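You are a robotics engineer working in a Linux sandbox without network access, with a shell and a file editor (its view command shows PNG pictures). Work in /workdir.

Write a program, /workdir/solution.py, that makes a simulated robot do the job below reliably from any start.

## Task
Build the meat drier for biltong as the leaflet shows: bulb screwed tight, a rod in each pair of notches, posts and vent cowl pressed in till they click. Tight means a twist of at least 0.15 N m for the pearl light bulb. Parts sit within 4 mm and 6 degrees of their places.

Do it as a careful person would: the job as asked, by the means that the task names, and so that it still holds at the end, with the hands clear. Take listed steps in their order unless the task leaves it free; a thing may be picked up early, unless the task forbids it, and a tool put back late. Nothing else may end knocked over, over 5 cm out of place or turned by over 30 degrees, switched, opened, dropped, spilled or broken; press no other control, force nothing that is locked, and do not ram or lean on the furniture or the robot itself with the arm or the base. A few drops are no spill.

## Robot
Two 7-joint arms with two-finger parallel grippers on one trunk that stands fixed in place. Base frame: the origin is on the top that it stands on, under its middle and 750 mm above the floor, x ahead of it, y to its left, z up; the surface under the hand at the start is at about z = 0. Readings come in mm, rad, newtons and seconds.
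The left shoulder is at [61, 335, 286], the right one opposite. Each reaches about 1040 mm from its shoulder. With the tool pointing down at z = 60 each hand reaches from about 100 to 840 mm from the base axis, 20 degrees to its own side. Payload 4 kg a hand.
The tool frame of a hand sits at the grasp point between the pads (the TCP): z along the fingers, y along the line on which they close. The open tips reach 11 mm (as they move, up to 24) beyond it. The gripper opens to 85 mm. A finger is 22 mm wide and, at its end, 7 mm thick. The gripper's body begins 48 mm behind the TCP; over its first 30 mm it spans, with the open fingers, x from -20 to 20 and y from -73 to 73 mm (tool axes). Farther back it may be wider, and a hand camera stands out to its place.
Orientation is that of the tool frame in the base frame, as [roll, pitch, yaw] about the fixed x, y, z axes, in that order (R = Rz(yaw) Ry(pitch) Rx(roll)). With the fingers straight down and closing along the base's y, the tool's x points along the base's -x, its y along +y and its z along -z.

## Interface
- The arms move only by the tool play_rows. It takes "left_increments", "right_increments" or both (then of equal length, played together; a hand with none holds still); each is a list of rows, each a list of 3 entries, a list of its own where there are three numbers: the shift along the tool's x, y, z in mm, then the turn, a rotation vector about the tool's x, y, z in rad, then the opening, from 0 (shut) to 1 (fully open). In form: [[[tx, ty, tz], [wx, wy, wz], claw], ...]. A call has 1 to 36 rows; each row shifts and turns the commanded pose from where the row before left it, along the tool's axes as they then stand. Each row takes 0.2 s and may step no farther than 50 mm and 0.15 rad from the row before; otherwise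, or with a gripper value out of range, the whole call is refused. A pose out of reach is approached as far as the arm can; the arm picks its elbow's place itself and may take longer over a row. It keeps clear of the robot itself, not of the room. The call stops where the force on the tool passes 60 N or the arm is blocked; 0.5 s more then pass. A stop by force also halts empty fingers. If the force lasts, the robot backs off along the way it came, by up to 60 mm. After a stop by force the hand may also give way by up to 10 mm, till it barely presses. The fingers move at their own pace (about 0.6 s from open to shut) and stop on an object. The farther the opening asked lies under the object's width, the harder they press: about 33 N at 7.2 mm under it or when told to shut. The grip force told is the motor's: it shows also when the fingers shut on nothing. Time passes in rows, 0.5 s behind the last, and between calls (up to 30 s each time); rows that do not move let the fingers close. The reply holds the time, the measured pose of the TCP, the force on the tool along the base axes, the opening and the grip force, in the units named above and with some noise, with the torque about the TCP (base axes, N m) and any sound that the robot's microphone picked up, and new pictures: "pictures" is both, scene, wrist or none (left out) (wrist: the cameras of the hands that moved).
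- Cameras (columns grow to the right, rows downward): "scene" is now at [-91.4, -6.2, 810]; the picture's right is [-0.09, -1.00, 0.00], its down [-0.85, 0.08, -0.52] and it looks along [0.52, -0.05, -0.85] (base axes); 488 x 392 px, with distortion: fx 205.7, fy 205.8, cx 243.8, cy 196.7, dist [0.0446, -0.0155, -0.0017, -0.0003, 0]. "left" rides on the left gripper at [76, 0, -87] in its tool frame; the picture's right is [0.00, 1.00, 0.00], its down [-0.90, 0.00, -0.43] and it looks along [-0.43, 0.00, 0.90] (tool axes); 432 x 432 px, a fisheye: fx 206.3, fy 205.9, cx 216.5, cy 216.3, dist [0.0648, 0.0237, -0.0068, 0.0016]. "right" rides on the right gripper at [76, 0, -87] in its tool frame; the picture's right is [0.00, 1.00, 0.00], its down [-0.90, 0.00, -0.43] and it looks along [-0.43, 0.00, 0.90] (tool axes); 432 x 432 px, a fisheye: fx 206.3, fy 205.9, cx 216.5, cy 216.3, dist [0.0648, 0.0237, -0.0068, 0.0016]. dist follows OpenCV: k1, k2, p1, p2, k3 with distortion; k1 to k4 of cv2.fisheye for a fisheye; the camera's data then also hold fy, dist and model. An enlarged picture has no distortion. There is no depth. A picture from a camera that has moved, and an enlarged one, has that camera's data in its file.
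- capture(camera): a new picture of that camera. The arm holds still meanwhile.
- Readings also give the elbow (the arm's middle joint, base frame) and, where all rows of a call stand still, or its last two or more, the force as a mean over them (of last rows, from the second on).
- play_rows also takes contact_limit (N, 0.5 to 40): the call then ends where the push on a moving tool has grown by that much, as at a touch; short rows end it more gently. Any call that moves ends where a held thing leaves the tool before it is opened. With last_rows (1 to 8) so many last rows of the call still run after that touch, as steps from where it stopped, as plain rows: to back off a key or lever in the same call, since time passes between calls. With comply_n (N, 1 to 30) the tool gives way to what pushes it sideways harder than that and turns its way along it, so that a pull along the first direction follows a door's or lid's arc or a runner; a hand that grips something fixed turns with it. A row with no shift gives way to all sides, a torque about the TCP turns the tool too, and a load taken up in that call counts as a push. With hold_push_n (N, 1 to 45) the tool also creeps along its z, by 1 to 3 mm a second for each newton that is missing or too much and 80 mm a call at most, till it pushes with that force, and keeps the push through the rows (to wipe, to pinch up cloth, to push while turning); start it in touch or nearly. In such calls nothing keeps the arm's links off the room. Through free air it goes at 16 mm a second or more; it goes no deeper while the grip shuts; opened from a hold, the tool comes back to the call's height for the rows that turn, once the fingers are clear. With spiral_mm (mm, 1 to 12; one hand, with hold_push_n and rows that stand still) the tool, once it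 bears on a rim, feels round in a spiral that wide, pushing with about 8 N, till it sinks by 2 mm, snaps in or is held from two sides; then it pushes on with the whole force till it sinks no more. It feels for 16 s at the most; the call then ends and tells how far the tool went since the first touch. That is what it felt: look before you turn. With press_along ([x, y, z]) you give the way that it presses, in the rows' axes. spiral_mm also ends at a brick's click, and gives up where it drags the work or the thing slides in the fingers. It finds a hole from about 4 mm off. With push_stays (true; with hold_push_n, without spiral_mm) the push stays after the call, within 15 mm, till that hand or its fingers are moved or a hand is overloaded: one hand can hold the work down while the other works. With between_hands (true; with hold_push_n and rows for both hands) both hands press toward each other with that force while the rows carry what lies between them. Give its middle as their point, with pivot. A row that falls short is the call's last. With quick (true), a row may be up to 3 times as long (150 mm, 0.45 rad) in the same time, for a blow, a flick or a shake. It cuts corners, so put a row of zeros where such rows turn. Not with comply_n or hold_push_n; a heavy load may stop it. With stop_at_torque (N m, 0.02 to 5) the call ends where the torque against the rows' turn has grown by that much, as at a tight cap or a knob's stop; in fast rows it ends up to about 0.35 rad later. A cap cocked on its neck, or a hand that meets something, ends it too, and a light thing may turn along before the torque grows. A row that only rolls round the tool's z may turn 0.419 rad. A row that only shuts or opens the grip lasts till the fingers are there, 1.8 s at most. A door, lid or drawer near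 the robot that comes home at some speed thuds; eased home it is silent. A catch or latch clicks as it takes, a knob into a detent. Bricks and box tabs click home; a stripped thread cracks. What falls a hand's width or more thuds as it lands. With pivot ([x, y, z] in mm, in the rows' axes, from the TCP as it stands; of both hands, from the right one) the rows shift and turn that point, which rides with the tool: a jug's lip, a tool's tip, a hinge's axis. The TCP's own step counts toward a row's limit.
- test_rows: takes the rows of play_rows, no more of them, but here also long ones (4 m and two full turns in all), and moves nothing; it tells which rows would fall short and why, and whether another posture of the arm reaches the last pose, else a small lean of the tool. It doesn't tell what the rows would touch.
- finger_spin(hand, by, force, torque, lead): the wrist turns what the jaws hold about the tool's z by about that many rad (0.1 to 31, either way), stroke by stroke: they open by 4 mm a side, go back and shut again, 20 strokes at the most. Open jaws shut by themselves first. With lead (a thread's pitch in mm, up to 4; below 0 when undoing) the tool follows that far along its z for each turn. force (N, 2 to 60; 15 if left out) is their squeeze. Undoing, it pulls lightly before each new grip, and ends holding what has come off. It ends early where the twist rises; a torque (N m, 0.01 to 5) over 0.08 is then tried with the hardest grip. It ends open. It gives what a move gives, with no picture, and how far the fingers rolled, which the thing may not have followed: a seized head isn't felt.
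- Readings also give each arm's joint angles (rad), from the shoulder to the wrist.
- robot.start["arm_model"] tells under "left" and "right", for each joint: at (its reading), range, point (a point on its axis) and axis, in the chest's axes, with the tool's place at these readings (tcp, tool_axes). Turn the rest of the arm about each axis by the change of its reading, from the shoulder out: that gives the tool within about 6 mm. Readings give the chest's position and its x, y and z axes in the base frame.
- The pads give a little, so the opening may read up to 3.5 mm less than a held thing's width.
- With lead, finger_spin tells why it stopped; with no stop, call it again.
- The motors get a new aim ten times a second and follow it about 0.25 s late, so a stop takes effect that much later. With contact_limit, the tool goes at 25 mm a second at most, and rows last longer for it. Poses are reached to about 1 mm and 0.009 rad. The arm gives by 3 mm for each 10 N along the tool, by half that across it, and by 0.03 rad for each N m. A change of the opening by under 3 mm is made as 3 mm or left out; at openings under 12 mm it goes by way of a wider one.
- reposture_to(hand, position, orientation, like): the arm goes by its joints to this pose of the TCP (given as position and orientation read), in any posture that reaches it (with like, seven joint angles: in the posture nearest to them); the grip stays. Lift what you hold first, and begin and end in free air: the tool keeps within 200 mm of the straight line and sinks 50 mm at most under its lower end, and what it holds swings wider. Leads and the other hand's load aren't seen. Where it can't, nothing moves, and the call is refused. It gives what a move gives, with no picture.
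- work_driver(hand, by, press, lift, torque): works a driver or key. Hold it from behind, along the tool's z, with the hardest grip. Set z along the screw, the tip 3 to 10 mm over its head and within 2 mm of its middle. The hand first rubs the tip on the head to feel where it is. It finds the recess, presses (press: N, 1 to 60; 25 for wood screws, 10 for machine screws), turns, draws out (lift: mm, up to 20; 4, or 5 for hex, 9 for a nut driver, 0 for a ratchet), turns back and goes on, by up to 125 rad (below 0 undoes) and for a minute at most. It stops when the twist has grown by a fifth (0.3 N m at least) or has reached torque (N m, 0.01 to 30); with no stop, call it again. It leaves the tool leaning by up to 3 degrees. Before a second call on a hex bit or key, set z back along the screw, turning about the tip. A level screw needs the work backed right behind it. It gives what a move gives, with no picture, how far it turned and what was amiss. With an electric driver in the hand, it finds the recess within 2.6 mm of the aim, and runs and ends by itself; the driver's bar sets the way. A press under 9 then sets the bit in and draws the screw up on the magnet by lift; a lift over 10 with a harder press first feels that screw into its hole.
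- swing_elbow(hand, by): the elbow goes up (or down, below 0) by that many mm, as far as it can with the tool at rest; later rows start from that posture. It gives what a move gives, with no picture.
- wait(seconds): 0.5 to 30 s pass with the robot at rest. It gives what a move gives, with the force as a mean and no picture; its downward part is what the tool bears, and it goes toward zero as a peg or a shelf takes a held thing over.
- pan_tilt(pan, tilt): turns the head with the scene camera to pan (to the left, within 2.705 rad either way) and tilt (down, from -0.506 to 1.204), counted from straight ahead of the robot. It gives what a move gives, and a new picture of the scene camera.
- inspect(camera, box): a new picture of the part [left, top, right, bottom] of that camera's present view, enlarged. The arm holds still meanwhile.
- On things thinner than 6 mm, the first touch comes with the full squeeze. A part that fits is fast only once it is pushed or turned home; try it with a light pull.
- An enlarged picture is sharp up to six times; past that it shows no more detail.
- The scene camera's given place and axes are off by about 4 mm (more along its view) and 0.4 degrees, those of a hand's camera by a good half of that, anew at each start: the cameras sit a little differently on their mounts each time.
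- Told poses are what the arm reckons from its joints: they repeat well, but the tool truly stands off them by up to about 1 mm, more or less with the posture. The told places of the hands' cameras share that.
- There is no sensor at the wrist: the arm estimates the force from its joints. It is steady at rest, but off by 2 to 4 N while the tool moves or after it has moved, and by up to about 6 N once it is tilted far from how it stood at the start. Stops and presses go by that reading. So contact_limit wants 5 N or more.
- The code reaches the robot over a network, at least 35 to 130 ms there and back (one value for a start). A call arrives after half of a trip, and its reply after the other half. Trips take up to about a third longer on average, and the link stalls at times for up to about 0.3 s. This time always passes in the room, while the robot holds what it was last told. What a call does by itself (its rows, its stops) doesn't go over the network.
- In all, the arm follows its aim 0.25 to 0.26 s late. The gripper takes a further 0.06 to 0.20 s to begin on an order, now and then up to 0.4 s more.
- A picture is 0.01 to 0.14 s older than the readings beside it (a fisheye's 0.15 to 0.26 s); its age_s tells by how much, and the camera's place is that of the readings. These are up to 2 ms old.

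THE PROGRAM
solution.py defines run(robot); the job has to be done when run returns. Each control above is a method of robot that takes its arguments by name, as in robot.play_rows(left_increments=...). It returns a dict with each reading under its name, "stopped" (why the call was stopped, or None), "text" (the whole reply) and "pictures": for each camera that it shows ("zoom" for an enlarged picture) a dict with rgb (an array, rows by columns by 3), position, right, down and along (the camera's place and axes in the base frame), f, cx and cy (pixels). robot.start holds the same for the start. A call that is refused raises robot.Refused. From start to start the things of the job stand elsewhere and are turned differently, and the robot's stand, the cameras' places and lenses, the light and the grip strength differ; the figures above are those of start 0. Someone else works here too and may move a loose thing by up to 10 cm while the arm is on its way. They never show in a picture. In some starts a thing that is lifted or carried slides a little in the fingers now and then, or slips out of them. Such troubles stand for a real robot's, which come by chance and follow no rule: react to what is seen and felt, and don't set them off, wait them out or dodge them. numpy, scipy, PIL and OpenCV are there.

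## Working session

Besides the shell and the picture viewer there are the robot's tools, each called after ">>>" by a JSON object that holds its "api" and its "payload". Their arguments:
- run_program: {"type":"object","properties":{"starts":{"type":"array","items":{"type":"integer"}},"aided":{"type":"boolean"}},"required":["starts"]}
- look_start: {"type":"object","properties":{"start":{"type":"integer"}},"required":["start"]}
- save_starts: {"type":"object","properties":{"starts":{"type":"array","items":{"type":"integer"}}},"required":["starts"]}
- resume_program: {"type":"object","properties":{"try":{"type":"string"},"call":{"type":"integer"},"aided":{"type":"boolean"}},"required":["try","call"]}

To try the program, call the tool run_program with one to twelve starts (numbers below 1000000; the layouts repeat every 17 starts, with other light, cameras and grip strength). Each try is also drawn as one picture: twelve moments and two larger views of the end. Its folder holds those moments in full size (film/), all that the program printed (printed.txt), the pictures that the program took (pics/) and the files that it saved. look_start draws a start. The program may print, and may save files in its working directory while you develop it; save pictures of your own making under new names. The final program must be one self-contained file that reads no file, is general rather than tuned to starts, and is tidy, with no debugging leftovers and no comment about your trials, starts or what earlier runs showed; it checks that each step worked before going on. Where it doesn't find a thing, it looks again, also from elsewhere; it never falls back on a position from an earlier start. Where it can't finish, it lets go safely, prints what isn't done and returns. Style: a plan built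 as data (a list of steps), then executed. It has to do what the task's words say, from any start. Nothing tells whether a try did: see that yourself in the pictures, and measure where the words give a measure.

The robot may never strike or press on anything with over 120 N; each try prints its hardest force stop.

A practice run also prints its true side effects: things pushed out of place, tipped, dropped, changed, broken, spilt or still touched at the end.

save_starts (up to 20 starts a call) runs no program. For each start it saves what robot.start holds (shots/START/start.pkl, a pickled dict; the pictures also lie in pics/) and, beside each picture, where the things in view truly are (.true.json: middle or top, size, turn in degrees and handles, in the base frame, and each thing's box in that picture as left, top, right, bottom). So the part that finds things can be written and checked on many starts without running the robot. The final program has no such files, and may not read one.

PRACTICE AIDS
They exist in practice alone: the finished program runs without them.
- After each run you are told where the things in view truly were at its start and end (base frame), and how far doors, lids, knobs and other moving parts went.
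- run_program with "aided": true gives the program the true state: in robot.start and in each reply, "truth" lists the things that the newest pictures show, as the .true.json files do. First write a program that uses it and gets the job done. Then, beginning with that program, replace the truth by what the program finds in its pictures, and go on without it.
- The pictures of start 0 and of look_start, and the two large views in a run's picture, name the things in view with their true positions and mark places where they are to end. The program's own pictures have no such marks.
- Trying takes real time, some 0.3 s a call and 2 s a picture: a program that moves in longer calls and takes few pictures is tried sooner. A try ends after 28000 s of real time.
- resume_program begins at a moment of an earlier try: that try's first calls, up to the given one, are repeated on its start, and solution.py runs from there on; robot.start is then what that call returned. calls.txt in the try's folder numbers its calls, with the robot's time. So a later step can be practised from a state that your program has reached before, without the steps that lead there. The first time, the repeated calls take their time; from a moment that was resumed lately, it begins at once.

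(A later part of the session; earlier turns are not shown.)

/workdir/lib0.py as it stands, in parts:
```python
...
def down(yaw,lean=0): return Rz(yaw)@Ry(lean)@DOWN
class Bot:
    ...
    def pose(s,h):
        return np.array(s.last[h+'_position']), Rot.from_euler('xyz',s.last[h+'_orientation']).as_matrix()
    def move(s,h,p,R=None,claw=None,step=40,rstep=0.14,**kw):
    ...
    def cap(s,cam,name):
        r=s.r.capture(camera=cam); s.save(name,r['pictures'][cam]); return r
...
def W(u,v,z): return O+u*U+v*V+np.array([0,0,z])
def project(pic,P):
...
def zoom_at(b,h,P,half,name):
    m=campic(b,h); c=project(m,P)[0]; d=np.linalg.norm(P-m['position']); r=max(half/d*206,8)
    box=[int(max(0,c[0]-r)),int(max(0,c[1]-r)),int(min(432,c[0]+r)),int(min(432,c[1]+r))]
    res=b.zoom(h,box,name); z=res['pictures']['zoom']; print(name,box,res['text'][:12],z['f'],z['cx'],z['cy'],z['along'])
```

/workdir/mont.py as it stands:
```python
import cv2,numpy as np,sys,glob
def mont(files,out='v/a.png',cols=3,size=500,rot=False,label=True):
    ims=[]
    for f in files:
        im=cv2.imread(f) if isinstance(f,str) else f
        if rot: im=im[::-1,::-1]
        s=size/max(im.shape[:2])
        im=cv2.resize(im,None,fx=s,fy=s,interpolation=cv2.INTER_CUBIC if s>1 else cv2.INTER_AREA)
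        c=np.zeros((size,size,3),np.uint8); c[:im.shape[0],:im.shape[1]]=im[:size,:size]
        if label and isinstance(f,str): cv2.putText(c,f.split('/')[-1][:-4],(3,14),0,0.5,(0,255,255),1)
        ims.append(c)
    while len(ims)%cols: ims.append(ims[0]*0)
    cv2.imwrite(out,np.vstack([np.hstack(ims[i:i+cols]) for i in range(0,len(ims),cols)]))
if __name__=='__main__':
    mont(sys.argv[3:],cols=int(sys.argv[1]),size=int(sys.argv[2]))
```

>>> {"api": "run_program", "payload": {"starts": [0], "aided": true}}

```text
start 0: the program ran to its end; ended at 33 s after 43 calls; force stops 0; side effects: none; picture: runs/005_start0/film.png
truly, at the start (base frame, mm): bulb guard middle [598.0, -371.0, 59.0], turned 135.0 degrees; end panel middle [285.0, 19.0, 111.0], turned 135.0 degrees; clear side pane middle [203.0, 101.0, 111.0], turned 135.0 degrees; end panel middle [246.0, 58.0, 111.0], turned 135.0 degrees; clear side pane middle [161.0, 143.0, 111.0], turned 135.0 degrees; hanging rod middle [527.0, -52.0, 28.0], turned 135.0 degrees; hanging rod middle [557.0, -22.0, 28.0], turned 135.0 degrees; hanging rod middle [587.0, 7.0, 28.0], turned 135.0 degrees; drier lid middle [775.0, -280.0, 29.0], turned 153.0 degrees; pearl light bulb middle [527.0, -314.0, 47.0], turned 135.0 degrees; corner post middle [410.0, 156.0, 121.0], turned 135.0 degrees; corner post middle [370.0, 195.0, 121.0], turned 135.0 degrees; corner post middle [331.0, 235.0, 121.0], turned 135.0 degrees; corner post middle [291.0, 274.0, 121.0], turned 135.0 degrees; vent cowl middle [699.0, -482.0, 28.0], turned 77.0 degrees; meat drier leaflet middle [421.0, -469.0, 133.0], turned 127.0 degrees
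truly, at the end (base frame, mm): bulb guard middle [598.0, -371.0, 59.0], turned 135.0 degrees; end panel middle [285.0, 19.0, 111.0], turned 135.0 degrees; clear side pane middle [203.0, 101.0, 111.0], turned 135.0 degrees; end panel middle [246.0, 58.0, 111.0], turned 135.0 degrees; clear side pane middle [161.0, 143.0, 111.0], turned 135.0 degrees; hanging rod middle [527.0, -52.0, 28.0], turned 135.0 degrees; hanging rod middle [557.0, -22.0, 28.0], turned 135.0 degrees; hanging rod middle [587.0, 7.0, 28.0], turned 135.0 degrees; drier lid middle [775.0, -280.0, 29.0], turned 153.0 degrees; pearl light bulb middle [527.0, -314.0, 47.0], turned 135.0 degrees; corner post middle [410.0, 156.0, 121.0], turned 135.0 degrees; corner post middle [370.0, 195.0, 121.0], turned 135.0 degrees; corner post middle [331.0, 235.0, 121.0], turned 135.0 degrees; corner post middle [291.0, 274.0, 121.0], turned 135.0 degrees; vent cowl middle [699.0, -482.0, 28.0], turned 77.0 degrees; drier base middle [438.0, -141.0, 40.0], turned 135.0 degrees
 0.312, -1.763, 1.635, 0.307, 1.567, 2.991]
left_elbow: [39.8, 451.8, 688.1]
right_position: [468.5, -109.3, 200.2]
right_orientation: [-3.13, 0.0, -2.361]
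right_wrist_force: [-1.9, 1.4, -0.5]
right_moment: [-0.23, -0.17, -0.21]
right_grip_width: 85.3
right_grip_force: 0.1
right_joint angles: [-0.178, 0.82, -1.267, 1.587, 0.812, 1.346, 2.726]
right_elbow: [356.8, -394.1, 577.0]
right joints allow a turn about the tool's z of: [6.283, -0.524]
chest position: [-0.2, -0.1, 285.9]
chest axes: [[1.0, 0.0, 0.0], [0.0, 1.0, 0.0], [0.0, 0.0, 1.0]]
head pan, tilt: [-0.089, 1.023]
a1 [109, 43, 324, 258] 1.50 times;  308.9 215.8 356.1 [ 0.3148  0.2935 -0.9026]
a2 [185, 121, 248, 184] 6.23 times;  1284.8 215.8 634.7 [ 0.3149  0.2936 -0.9026]
a3 [274, 83, 313, 121] 7.60 times;  1567.3 -461.0 1218.1 [ 0.3149  0.2937 -0.9025]
a4 [131, 179, 167, 216] 7.81 times;  1611.5 765.2 371.7 [ 0.315   0.2938 -0.9024]
a5 [251, 217, 290, 256] 7.81 times;  1611.5 -220.0 50.5 [ 0.3151  0.2939 -0.9024]
a6 [35, 79, 102, 147] 3.16 times;  652.6 839.1 657.5 [ 0.3151  0.2939 -0.9024]
a7 [0, 92, 55, 172] 2.82 times;  581.0 981.6 573.7 [ 0.3151  0.2939 -0.9024]
a8 [335, 98, 432, 258] 1.75 times;  361.4 -197.7 328.1 [ 0.315   0.2939 -0.9024]
right -> [ 469.9 -109.1  300. ] at [470.1, -109.9, 300.4] None [-0.187, 0.721, -1.34, 1.375, 0.7, 1.566, 2.848]
right -> [427.4 202.  300. ] at [428.7, 201.5, 300.2] None [0.841, 1.047, -1.009, 0.314, 0.881, 1.913, 2.801]
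b1 [166, 138, 217, 189] 7.79 times;  1608.1 421.9 646.4 [ 0.2965  0.3041 -0.9054]
b2 [238, 139, 288, 189] 7.76 times;  1601.1 -166.3 645.4 [ 0.2975  0.3043 -0.9049]
b3 [184, 122, 224, 162] 7.81 times;  1611.5 320.0 825.8 [ 0.2979  0.3045 -0.9048]
right -> [278.9  53.5 300. ] at [278.0, 54.9, 298.7] None [0.33, 0.654, -1.318, 1.457, 0.637, 1.511, 2.295]
c1 [118, 121, 248, 250] 2.98 times;  614.2 331.6 322.8 [ 0.3095  0.3043 -0.9009]
c2 [216, 97, 395, 276] 1.73 times;  357.8 0.9 293.7 [ 0.3095  0.3043 -0.9009]
c3 [216, 106, 313, 204] 3.75 times;  774.6 7.9 478.3 [ 0.3095  0.3044 -0.9009]
right -> [356.7 -52.6 290. ] at [332.9, -22.0, 292.3] None [0.18, 1.18, -2.098, 1.576, 1.127, 2.051, 3.06]
right -> [314.3 -10.1 290. ] at [314.3, -11.2, 290.6] None [0.082, 0.583, -1.335, 1.585, 0.572, 1.431, 0.888]
e1 [146, 94, 287, 234] 2.69 times;  554.0 215.8 378.9 [ 0.3039 -0.3051 -0.9025]
e2 [176, 103, 256, 183] 4.73 times;  976.7 218.4 590.6 [ 0.3041 -0.3049 -0.9026]
e3 [303, 124, 339, 161] 7.81 times;  1611.5 -705.5 869.9 [ 0.3042 -0.3047 -0.9026]
```

```bash
cd /workdir; head -24 runs/005_start0/printed.txt; python3 -c "
from mont import *
d='runs/005_start0/'
mont([d+f'a{i}.png' for i in range(9)],size=500)
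mont([d+n+'.png' for n in 'b0 b1 b2 b3 c0 c1 c2 c3 e0 e1 e2 e3'.split()],'v/b.png',size=450,cols=4)"
```

```text
left -> [350. 400. 380.] at [350.6, 400.3, 380.2] None [-1.634, 0.318, -1.77, 1.635, 0.307, 1.566, 2.993]
right -> [ 469.9 -109.1  200. ] at [470.2, -108.9, 199.3] None [-0.18, 0.829, -1.269, 1.576, 0.808, 1.349, 2.738]
6.6 [470.2, -108.9, 200.3] [-3.14, 0.002, -2.36]
7.4 [470.1, -108.9, 200.3] [-3.14, 0.002, -2.361]
8.2 [470.1, -108.9, 200.2] [-3.14, 0.002, -2.361]
9.0 [470.1, -109.0, 200.2] [-3.14, 0.002, -2.361]
9.8 [470.1, -108.9, 200.2] [-3.14, 0.002, -2.361]
10.6 [468.9, -109.7, 200.4] [-3.14, 0.002, -2.36]
11.4 [468.9, -109.6, 200.3] [-3.14, 0.002, -2.36]
12.2 [469.0, -109.6, 200.3] [-3.14, 0.002, -2.36]
13.0 [468.9, -109.6, 200.3] [-3.14, 0.002, -2.36]
13.8 [468.9, -109.6, 200.3] [-3.14, 0.002, -2.36]
14.6 [468.9, -109.6, 200.3] [-3.14, 0.002, -2.36]
15.4 [469.0, -109.6, 200.3] [-3.14, 0.002, -2.36]
16.3 [468.5, -109.3, 200.2] [-3.13, 0.0, -2.361]
t: 16.3
left_position: [350.6, 399.8, 379.6]
left_orientation: [3.14, 0.0, -3.14]
left_wrist_force: [0.0, -0.3, -0.2]
left_moment: [-0.13, -0.03, -0.04]
left_grip_width: 85.3
left_grip_force: 0.0
left_joint angles: [-1.625, 0.312, -1.763, 1.635, 0.307, 1.567, 2.991]
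left_elbow: [39.8, 451.8, 688.1]
```

View /workdir/v/a.png

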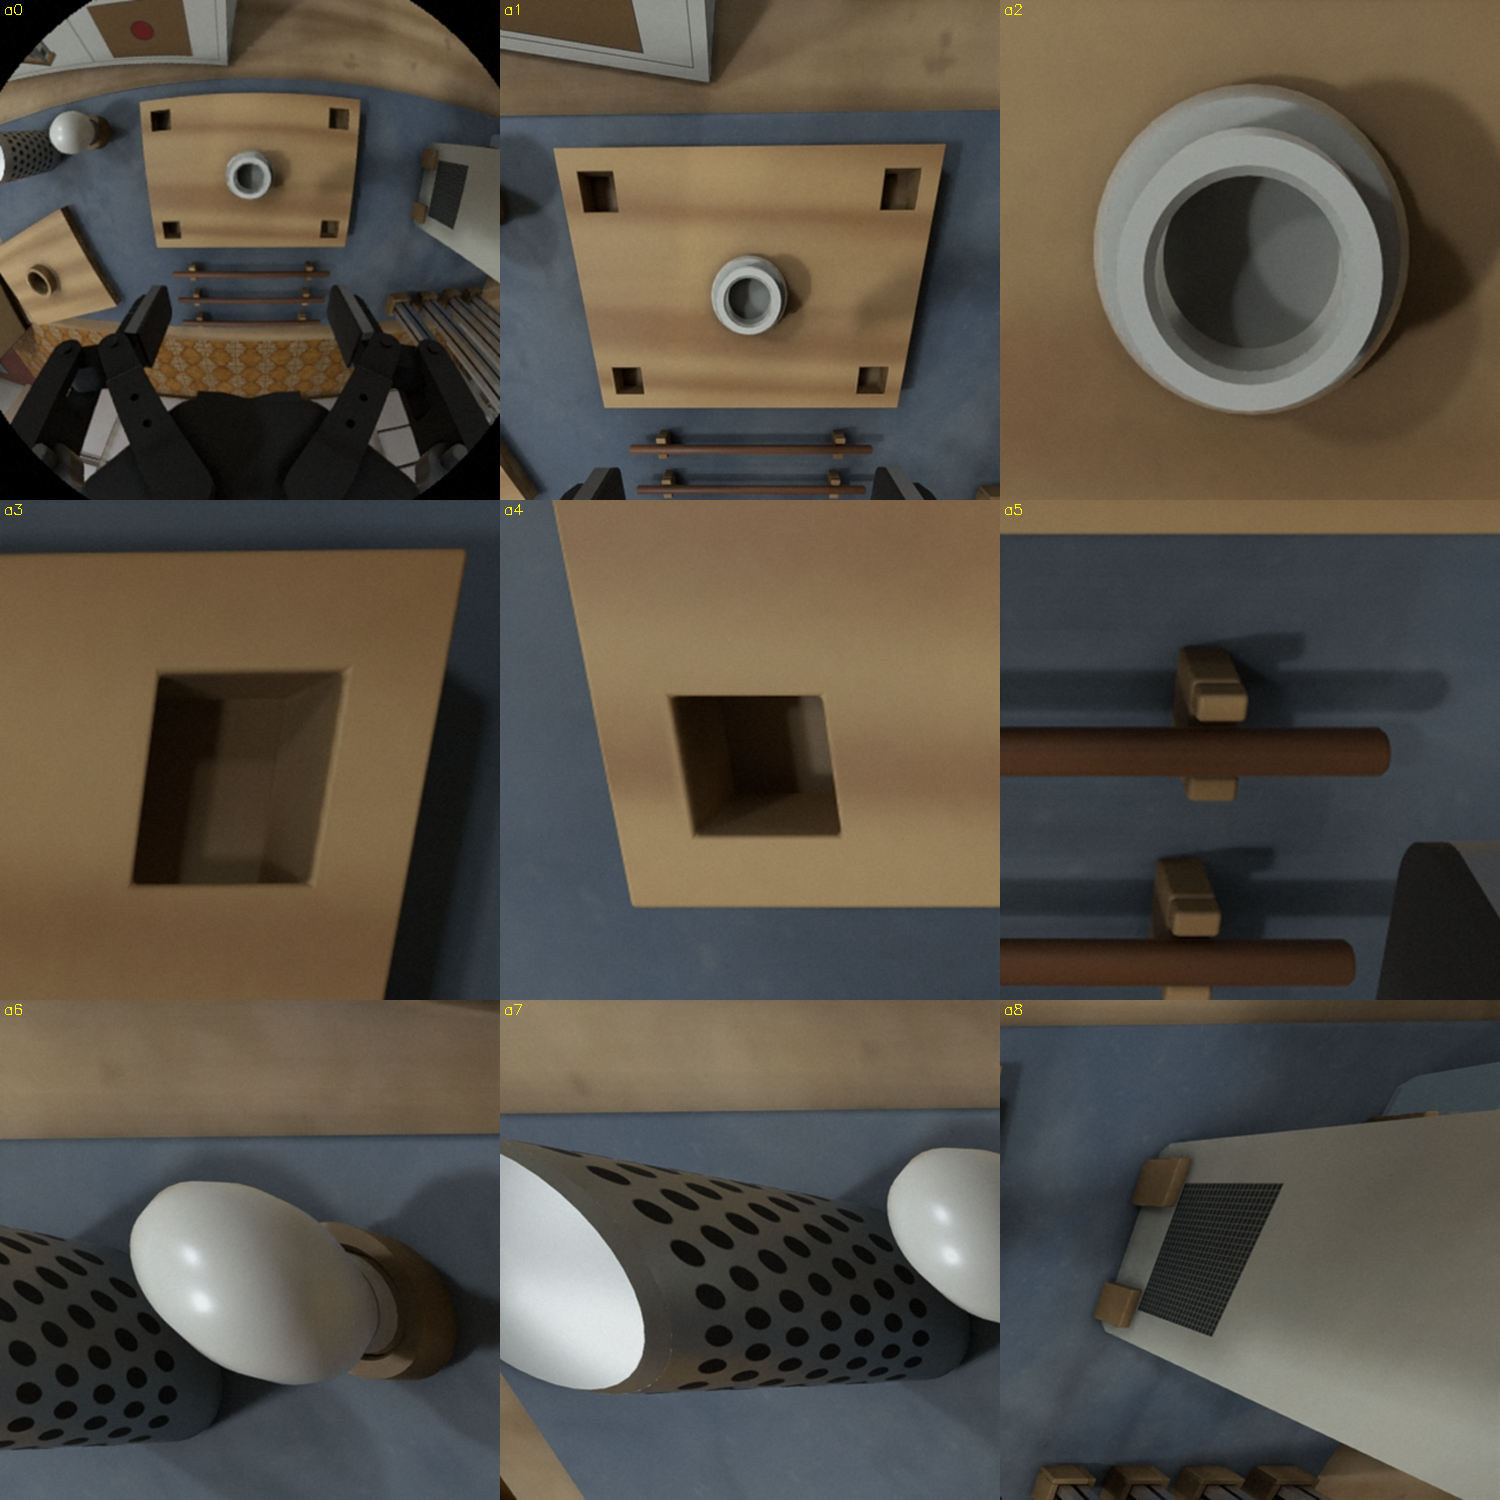

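View /workdir/v/b.png

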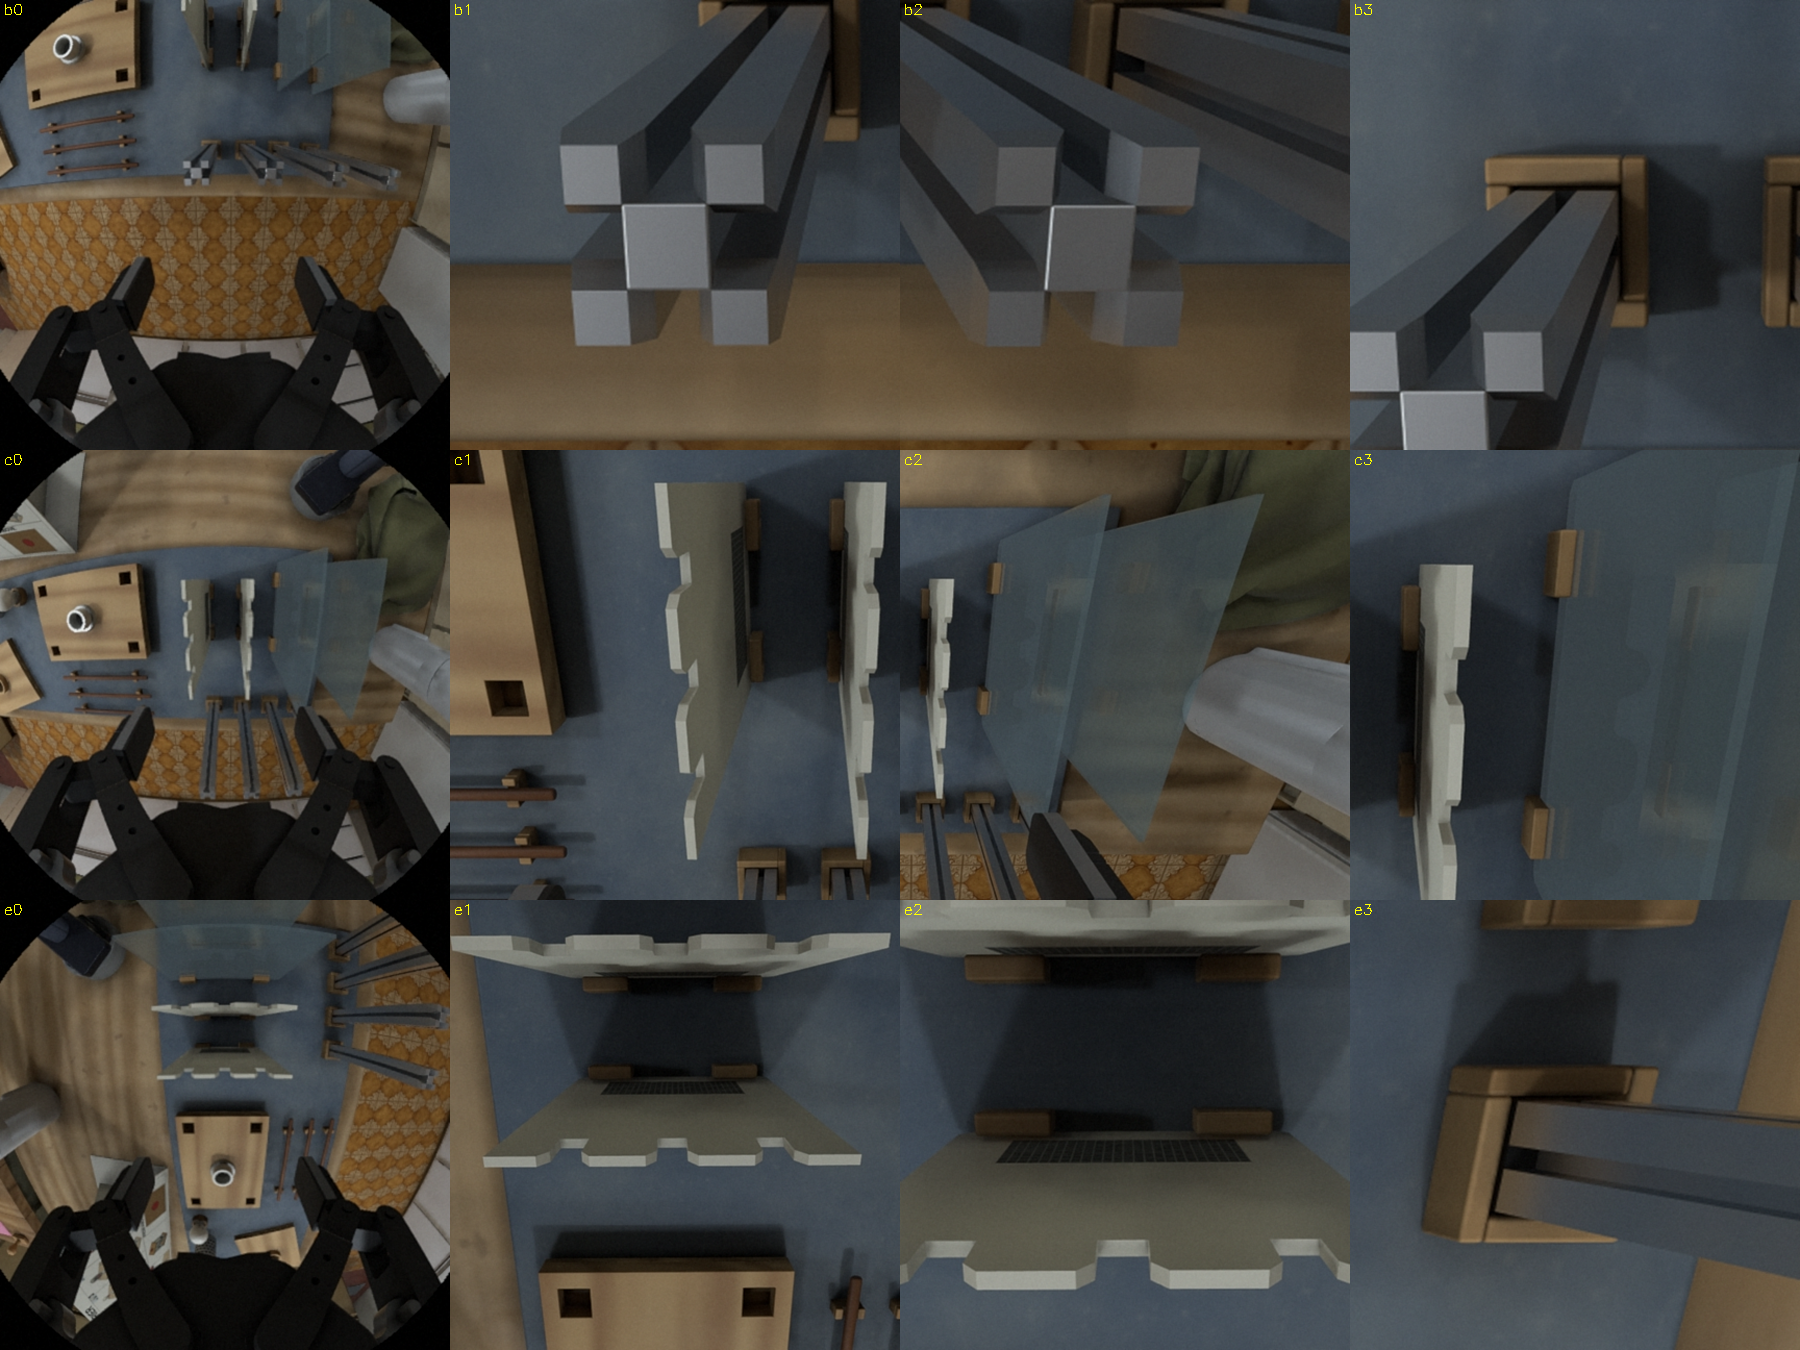

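```bash
cd /workdir; cat > solution.py <<'E'
import sys,os
sys.path.insert(0,'/workdir')
from lib0 import *
def run(robot):
    b=Bot(robot)
    b.move('left',[350,400,380],down(0))
    R=down(0)
    p0,R0=b.pose('right')
    st={'p':p0,'R':R0}
    def step(rows,tag='',**kw):
        for d,w in rows:
            st['p']=st['p']+st['R']@np.array(d,float); st['R']=st['R']@Rot.from_rotvec(w).as_matrix()
        b.last=robot.play_rows(right_increments=[[list(d),list(w),1] for d,w in rows],**kw)
        p,R=b.pose('right')
        print(tag,b.last['t'],'err',np.round(st['R'].T@(p-st['p']),2),np.round(Rot.from_matrix(st['R'].T@R).as_rotvec()*1000,1),b.last['right_wrist_force'])
    Z=[0,0,0]
    step([([-20,20,10],Z)]*5,'big'); step([(Z,Z)],'z')
    for i in range(4): step([([5,0,0],Z)],'x5')
    for i in range(8): step([([0,1,0],Z)],'y1')
    for i in range(8): step([([0,-.5,0],Z)],'y-.5')
    for i in range(5): step([([0,0,-10],Z),([0.2,0,10],Z),(Z,Z)],'updown+.2')
    for i in range(5): step([([0.2,0,3],Z)],'down3+.2')
    for i in range(5): step([([0,0,-3],[0.002,0,0])],'up3+rot.002')
    for i in range(5): step([([0,0,3],[0,0,0.002])],'dn3+rotz.002')
    for i in range(3): step([([0,0,1],Z)]*8,'8x1')
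    for i in range(3): step([([0,0,-10],Z)]*1,'cl',contact_limit=8)
    for i in range(3): step([([0,0,0],[0,0.05,0])]*2,'roty')
    for i in range(3): step([([0,0,0],[0,-0.05,0])]*2,'roty')
    step([(Z,Z)],'z')
    b.move('right',[530,-270,170],down(0))
    b.cap('right','a0')
    zoom_at(b,'right',np.array([582,-287,31.]),45,'a1')
    zoom_at(b,'right',np.array([527,-314,20.]),30,'a2')
    zoom_at(b,'right',np.array([752,-273,25.]),110,'a3')
    zoom_at(b,'right',np.array([752,-273,35.]),35,'a4')
    b.move('right',[640,-290,170],down(0))
    b.move('right',[720,-350,120],down(-60,-20))
    b.cap('right','a5')
    zoom_at(b,'right',np.array([668,-442,28.]),35,'a6')
    zoom_at(b,'right',np.array([598,-371,58.]),55,'a7')
E
```

```text
(no output)
```

>>> {"api": "run_program", "payload": {"starts": [1], "aided": true}}

```text
start 1: the program ran to its end; ended at 59 s after 67 calls; force stops 0; side effects: none; picture: runs/006_start1/film.png
truly, at the start (base frame, mm): bulb guard middle [598.0, -371.0, 59.0], turned 135.0 degrees; end panel middle [285.0, 19.0, 111.0], turned 135.0 degrees; clear side pane middle [203.0, 101.0, 111.0], turned 135.0 degrees; end panel middle [246.0, 58.0, 111.0], turned 135.0 degrees; clear side pane middle [161.0, 143.0, 111.0], turned 135.0 degrees; hanging rod middle [527.0, -52.0, 28.0], turned 135.0 degrees; hanging rod middle [557.0, -22.0, 28.0], turned 135.0 degrees; hanging rod middle [587.0, 7.0, 28.0], turned 135.0 degrees; drier lid middle [752.0, -273.0, 29.0], turned -47.0 degrees; pearl light bulb middle [582.0, -287.0, 31.0], turned 22.0 degrees; corner post middle [410.0, 156.0, 121.0], turned 135.0 degrees; corner post middle [370.0, 195.0, 121.0], turned 135.0 degrees; corner post middle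 [331.0, 235.0, 121.0], turned 135.0 degrees; corner post middle [291.0, 274.0, 121.0], turned 135.0 degrees; vent cowl middle [668.0, -442.0, 28.0], turned 135.0 degrees; meat drier leaflet middle [430.0, -483.0, 133.0], turned 130.0 degrees
truly, at the end (base frame, mm): bulb guard middle [598.0, -371.0, 59.0], turned 135.0 degrees; end panel middle [285.0, 19.0, 111.0], turned 135.0 degrees; clear side pane middle [203.0, 101.0, 111.0], turned 135.0 degrees; end panel middle [246.0, 58.0, 111.0], turned 135.0 degrees; clear side pane middle [161.0, 143.0, 111.0], turned 135.0 degrees; hanging rod middle [527.0, -52.0, 28.0], turned 135.0 degrees; hanging rod middle [557.0, -22.0, 28.0], turned 135.0 degrees; hanging rod middle [587.0, 7.0, 28.0], turned 135.0 degrees; drier lid middle [752.0, -273.0, 29.0], turned -47.0 degrees; pearl light bulb middle [582.0, -287.0, 31.0], turned 22.0 degrees; corner post middle [410.0, 156.0, 121.0], turned 135.0 degrees; corner post middle [370.0, 195.0, 121.0], turned 135.0 degrees; corner post middle [331.0, 235.0, 121.0], turned 135.0 degrees; corner post middle [291.0, 274.0, 121.0], turned 135.0 degrees; vent cowl middle [668.0, -442.0, 28.0], turned 135.0 degrees; meat drier leaflet middle [430.0, -483.0, 133.0], turned 130.0 degrees
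 err [-0.17 -0.4  -0.64] [ 1.2  2.  -0. ] [0.4, -0.2, 1.6]
up3+rot.002 31.0 err [-0.07 -0.3   0.16] [-2.8  2.  -0. ] [0.8, -0.7, -0.2]
up3+rot.002 31.7 err [-0.07 -0.31 -0.64] [-4.8 -0.  -0. ] [1.0, -1.7, -1.3]
up3+rot.002 32.5 err [ 0.03  0.08 -0.14] [ 2.2  1.  -0. ] [0.3, -0.8, -1.2]
up3+rot.002 33.2 err [ 0.53  0.06 -0.24] [ 0.2  1.  -0. ] [1.2, -1.0, -1.3]
up3+rot.002 34.0 err [ 0.23 -0.16  0.16] [-1.8  1.  -0. ] [0.8, -0.8, -2.2]
dn3+rotz.002 34.7 err [0.23 0.17 0.26] [ 0.2  1.  -2. ] [0.3, -0.2, -0.3]
dn3+rotz.002 35.5 err [ 0.13 -0.1   0.16] [ 0.2  1.  -4. ] [0.6, -0.7, 1.0]
dn3+rotz.002 36.2 err [0.33 0.03 0.26] [0.2 2.1 2.2] [0.9, -0.1, 1.0]
dn3+rotz.002 37.0 err [ 0.03 -0.24  0.06] [0.2 2.1 0.2] [1.0, -1.2, 1.3]
dn3+rotz.002 37.7 err [ 0.03 -0.21  0.16] [ 0.2  2.1 -1.8] [0.6, -1.8, 0.8]
8x1 39.9 err [0.74 0.28 0.66] [ 0.2  2.1 -1.8] [0.7, 0.0, 0.2]
8x1 42.0 err [ 0.64  0.25 -0.44] [ 0.2  2.1 -1.8] [0.3, -1.2, 1.4]
8x1 44.2 err [ 0.53 -0.36 -0.04] [ 0.2  2.1 -1.8] [0.4, -1.4, 2.2]
cl 45.1 err [ 0.33 -0.56  0.06] [0.2 2.1 0.2] [0.5, -0.7, -0.7]
cl 46.1 err [ 0.13 -0.17  0.06] [-1.8  2.1 -1.8] [1.1, -0.6, 0.4]
cl 47.0 err [ 0.33 -0.07  0.06] [-1.8  2.1 -1.8] [1.1, -1.4, 0.0]
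roty 48.0 err [ 0.24 -0.17 -0.02] [ 2.2 -1.9 -0.8] [-0.4, -0.6, 0.7]
roty 48.9 err [-0.04 -0.57 -0.15] [-1.6  1.1 -1.9] [0.2, -2.3, 0.5]
roty 49.9 err [-0.14 -0.36  0.55] [ 2.6  0.1 -2.9] [0.4, -1.9, 1.0]
roty 50.8 err [ 0.25 -0.47  0.42] [-1.2 -0.9 -3.8] [-0.4, -2.5, -0.7]
roty 51.8 err [-0.12  0.44  0.54] [ 1.2  0.1 -0.9] [-0.6, -1.3, 0.9]
roty 52.7 err [ 0.53 -0.27 -0.04] [ 0.2  3.1 -1.8] [0.5, -0.4, 1.1]
z 53.5 err [ 0.53 -0.37  0.06] [-1.8  5.1 -1.9] [0.5, -0.1, 1.0]
right -> [ 530. -270.  170.] at [530.8, -270.6, 170.6] None [2.538, -0.878, 1.861, 1.649, 0.873, 1.299, 2.295]
a1 [167, 194, 239, 265] 5.83 times;  1203.4 297.9 135.1 [ 0.4317 -0.0029 -0.902 ]
a2 [155, 160, 204, 209] 7.81 times;  1611.5 515.8 475.0 [ 0.4319 -0.0029 -0.9019]
a3 [155, 252, 275, 372] 2.83 times;  584.2 221.3 -102.3 [ 0.4321 -0.003  -0.9018]
a4 [196, 297, 235, 336] 7.81 times;  1611.5 224.7 -629.4 [ 0.4322 -0.003  -0.9018]
right -> [ 640. -290.  170.] at [639.5, -289.6, 170.0] None [2.684, -1.031, 1.934, 1.211, 0.935, 1.466, 2.527]
right -> [ 720. -350.  120.] at [720.3, -350.9, 120.6] None [2.871, -1.026, 2.318, 1.154, 1.098, 1.262, 1.452]
a6 [101, 187, 163, 249] 5.97 times;  1231.4 756.9 204.6 [ 0.3578 -0.6211 -0.6974]
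a7 [0, 92, 121, 221] 1.75 times;  360.2 608.5 385.1 [ 0.3581 -0.6209 -0.6974]
```

```bash
cd /workdir; head -32 runs/006_start1/printed.txt; python3 -c "
from mont import *
d='runs/006_start1/'
mont([d+f'a{i}.png' for i in range(8)],size=430,cols=4)"
```

```text
left -> [350. 400. 380.] at [350.3, 400.2, 380.1] None [1.269, -0.267, 1.204, 1.686, 0.244, 1.555, 3.063]
big 5.0 err [-0.06 -0.04  0.36] [ 3.2  5.  -0. ] [0.2, -1.5, 0.2]
z 5.7 err [-0.16 -0.04  0.36] [ 1.2  2.  -0. ] [0.3, -1.3, 0.4]
x5 6.5 err [ 0.14 -0.33  0.36] [ 1.2  0.  -0. ] [2.2, -1.7, -0.6]
x5 7.2 err [-0.06 -0.52  0.36] [ 1.2  0.  -0. ] [2.8, -1.9, -0.6]
x5 8.0 err [ 0.04 -0.21 -0.24] [ 1.2  0.  -0. ] [2.5, -2.4, -0.4]
x5 8.7 err [ 0.24 -0.11  0.46] [ 1.2  0.  -0. ] [2.1, -1.7, -0.1]
y1 9.5 err [0.24 0.19 0.26] [ 1.2  2.  -0. ] [1.3, -2.2, -0.7]
y1 10.2 err [0.34 0.29 0.26] [ 1.2  2.  -0. ] [1.2, -2.1, -0.9]
y1 11.0 err [0.64 0.29 0.46] [ 1.2  2.  -0. ] [0.8, -3.0, -0.9]
y1 11.7 err [0.43 0.09 0.26] [ 1.2  2.  -0. ] [1.0, -2.9, -0.8]
y1 12.5 err [0.53 0.29 0.36] [ 1.2  2.  -0. ] [1.0, -3.3, -0.8]
y1 13.2 err [0.43 0.19 0.26] [ 1.2  2.  -0. ] [0.9, -2.8, -0.9]
y1 14.0 err [ 0.33  0.39 -0.44] [-0.8  2.   0. ] [1.4, -3.2, -1.0]
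y1 14.7 err [ 0.33 -0.21 -0.04] [ 1.2  2.  -0. ] [1.4, -3.1, -1.1]
y-.5 15.5 err [ 0.43  0.29 -0.04] [ 1.2  2.  -0. ] [1.4, -3.1, -1.1]
y-.5 16.2 err [ 0.23 -0.41  0.26] [ 1.2  2.  -0. ] [1.2, -2.0, -0.3]
y-.5 17.0 err [0.13 0.09 0.16] [ 1.2  2.  -0. ] [1.2, -2.0, -0.4]
y-.5 17.7 err [ 0.33 -0.31  0.06] [ 1.2  2.  -0. ] [0.9, -1.1, 0.1]
y-.5 18.5 err [0.33 0.19 0.06] [ 1.2  2.  -0. ] [0.9, -1.0, 0.1]
y-.5 19.2 err [ 0.33 -0.21  0.16] [ 1.2  2.  -0. ] [0.7, -1.2, 0.0]
y-.5 20.0 err [0.33 0.29 0.16] [ 1.2  2.  -0. ] [0.7, -1.2, 0.0]
y-.5 20.7 err [ 0.23 -0.31  0.06] [ 1.2  2.  -0. ] [0.4, -0.8, 0.1]
updown+.2 21.9 err [ 0.03 -0.31  0.16] [ 1.2  2.  -0. ] [1.2, -0.9, 0.3]
updown+.2 23.0 err [-0.27 -0.11  0.16] [ 1.2  2.  -0. ] [0.6, -1.4, 1.6]
updown+.2 24.2 err [ 0.73 -0.   -0.04] [ 1.2  2.  -0. ] [-0.2, -1.9, 0.6]
updown+.2 25.3 err [ 0.33 -0.01 -0.04] [ 1.2  2.  -0. ] [0.3, -1.7, 2.0]
updown+.2 26.5 err [ 0.83 -0.1  -0.14] [ 1.2  2.  -0. ] [1.2, -0.5, 1.2]
down3+.2 27.2 err [ 0.53 -0.4  -0.14] [ 1.2  2.  -0. ] [1.4, 0.5, 1.6]
down3+.2 28.0 err [ 0.03 -0.3   0.16] [-0.8  2.   0. ] [0.6, 0.3, 1.1]
down3+.2 28.7 err [ 0.13 -0.2   0.16] [ 1.2  2.  -0. ] [0.3, 0.8, 0.9]
down3+.2 29.5 err [ 0.13 -0.1  -0.24] [ 1.2  2.  -0. ] [0.2, -0.3, 1.4]
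```

View /workdir/v/a.png

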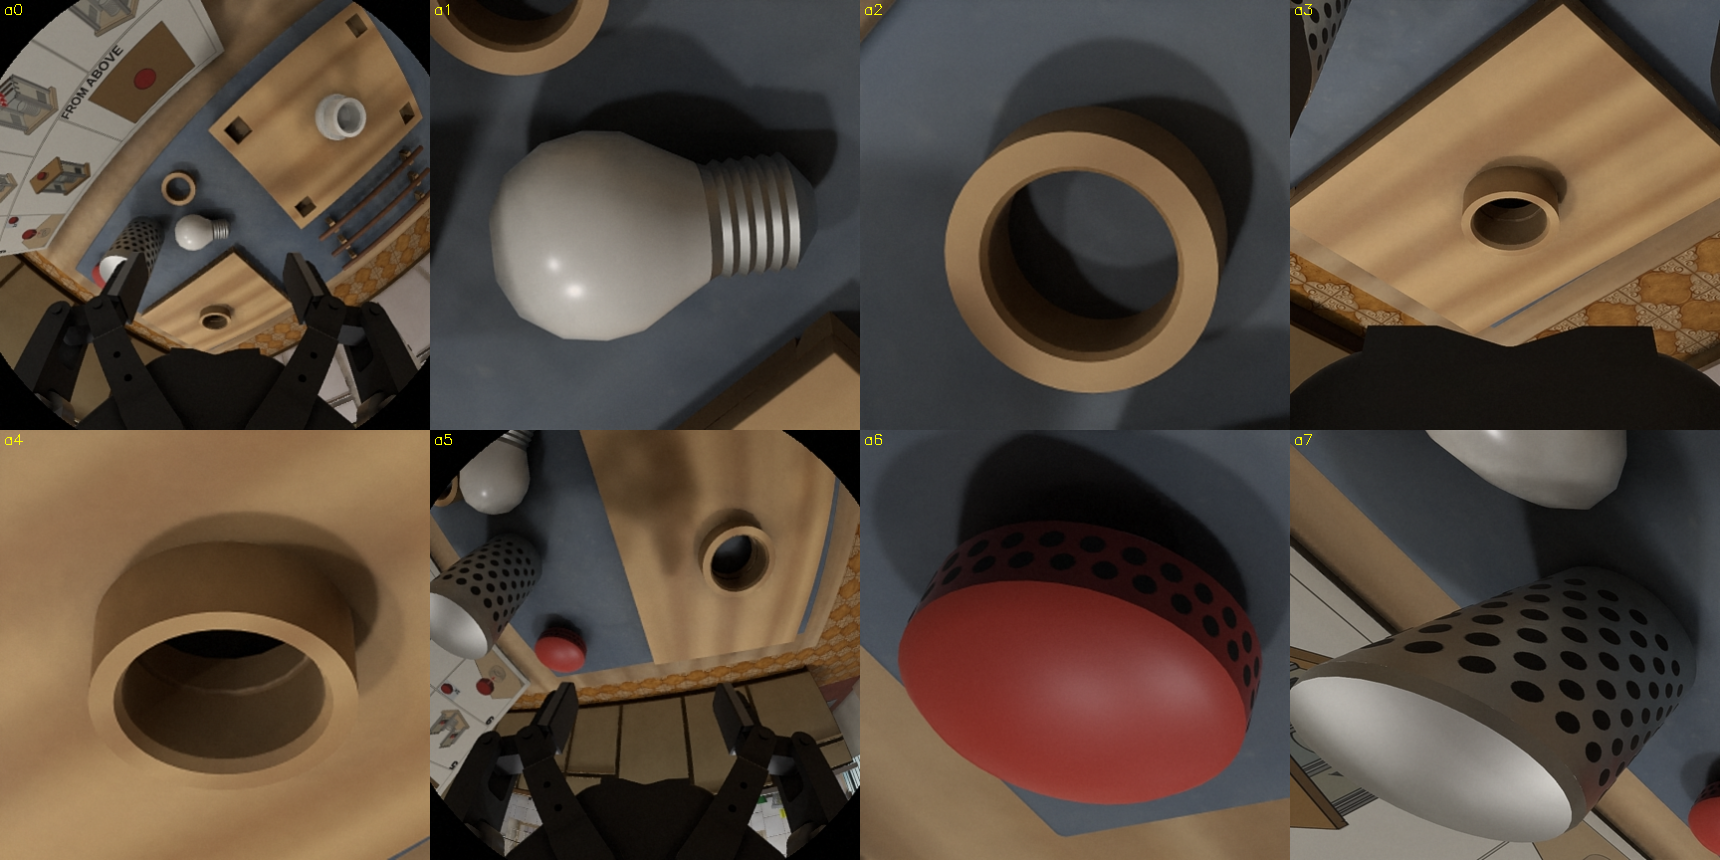

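```bash
cd /workdir; cat > tools.py <<'E'
from lib0 import *
def load(f): return pickle.load(open(f if f.endswith('.pkl') else f+'.pkl','rb'))
def ortho(pic,o,ax,ay,half,res=10,grid=5):
    hx,hy=(half,half) if np.isscalar(half) else half
    xs=np.arange(-hx,hx,1/res); ys=np.arange(hy,-hy,-1/res)
    X,Y=np.meshgrid(xs,ys)
    P=np.array(o)+X[...,None]*np.array(ax)+Y[...,None]*np.array(ay)
    uv=project(pic,P.reshape(-1,3)).reshape(*X.shape,2).astype(np.float32)
    im=cv2.remap(np.ascontiguousarray(pic['rgb'][...,::-1]),uv[...,0],uv[...,1],cv2.INTER_CUBIC)
    im=np.clip(255*(im/255.)**0.7,0,255).astype(np.uint8)
    if grid:
        for g in np.arange(-(hx//grid)*grid,hx,grid):
            for h in np.arange(-(hy//grid)*grid,hy,grid):
                cv2.circle(im,(int(round((g+hx)*res)),int(round((hy-h)*res))),1,(0,255,0) if g*h else (0,0,255),-1)
    return im
def backproj(pic,px,z):
    d=pic['along']+pic['right']*(px[0]-pic['cx'])/pic['f']+pic['down']*(px[1]-pic['cy'])/pic['f']
    return pic['position']+d*(z-pic['position'][2])/d[2]
def uvz(P):
    P=np.array(P)-O; return np.round([P@U,P@V,P[2]],2)
E
python3 - <<'E'
from tools import *
from mont import mont
import pickle
for s in range(17):
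    d=pickle.load(open(f'shots/{s}/start.pkl','rb')); print(s,d['left_joint angles'],d['right_joint angles'])
d='runs/005_start0/'
Z=np.array([0,0,1.])
ims=[ortho(load(d+'a3'),W(90,125,38),U,V,25),ortho(load(d+'a4'),W(-90,5,38),U,V,25),ortho(load(d+'a2'),W(0,65,68),U,V,25),
ortho(load(d+'b1'),W(230,-125,230),U,V,12.5,20,2),ortho(load(d+'b2'),W(286,-125,230),U,V,12.5,20,2),ortho(load(d+'e1'),W(218,60,210),V,U,62.5,4)]
mont(ims)
E
```

```text
0 [0.117, 0.389, -0.592, 1.424, 0.218, 1.393, 2.429] [-0.672, 0.572, -1.304, 1.58, 0.559, 1.419, 2.463]
1 [0.545, 0.229, -0.187, 1.511, 0.044, 1.405, 2.407] [2.107, -0.52, 1.272, 1.66, 0.496, 1.641, 2.302]
2 [0.297, 0.586, -0.374, 0.998, 0.204, 1.588, 2.532] [1.99, -0.532, 1.185, 1.714, 0.492, 1.639, 2.32]
3 [0.45, 0.236, -0.321, 1.457, 0.075, 1.459, 2.374] [-0.684, 0.278, -1.25, 1.559, 0.262, 1.496, 2.564]
4 [0.421, 0.211, -0.314, 1.51, 0.066, 1.431, 2.4] [0.632, 0.506, 1.157, 1.428, -0.461, 1.501, -2.634]
5 [0.648, 0.201, -0.045, 1.37, 0.009, 1.571, 2.45] [-1.096, 0.401, -0.187, 1.424, 0.075, 1.323, -2.236]
6 [0.52, 0.194, -0.188, 1.457, 0.037, 1.494, 2.435] [-0.846, 0.585, -1.48, 1.59, 0.583, 1.501, 2.478]
7 [0.454, 0.222, -0.3, 1.429, 0.065, 1.501, 2.391] [-0.642, 0.538, -1.278, 1.499, 0.515, 1.484, 2.501]
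8 [0.204, 0.363, -0.464, 1.377, 0.162, 1.438, 2.478] [0.485, -0.003, -0.024, 1.613, 0.0, 1.532, 2.634]
9 [0.454, 0.237, -0.311, 1.489, 0.075, 1.426, 2.375] [1.993, -0.536, 1.196, 1.731, 0.496, 1.618, 2.316]
10 [0.218, 0.606, -0.536, 1.002, 0.295, 1.602, 2.478] [-0.632, 0.709, -1.307, 1.436, 0.681, 1.503, 2.489]
11 [0.216, 0.365, -0.45, 1.379, 0.159, 1.435, 2.475] [-0.548, 0.571, -1.197, 1.538, 0.536, 1.4, 2.454]
12 [0.251, 0.609, -0.503, 0.956, 0.279, 1.634, 2.487] [-0.866, 0.323, -1.485, 1.539, 0.321, 1.574, 2.529]
13 [0.347, 0.651, -0.375, 1.051, 0.225, 1.478, 2.471] [-0.707, 0.354, -1.398, 1.504, 0.347, 1.573, 2.463]
14 [0.321, 0.175, -0.389, 1.508, 0.066, 1.471, 2.429] [-0.7, 0.553, -1.393, 1.44, 0.545, 1.59, 2.491]
15 [0.422, 0.211, -0.307, 1.552, 0.065, 1.389, 2.405] [2.066, -0.529, 1.255, 1.716, 0.501, 1.6, 2.302]
16 [0.283, 0.62, -0.438, 1.031, 0.25, 1.539, 2.485] [-0.796, 0.586, -1.536, 1.435, 0.59, 1.665, 2.47]
```

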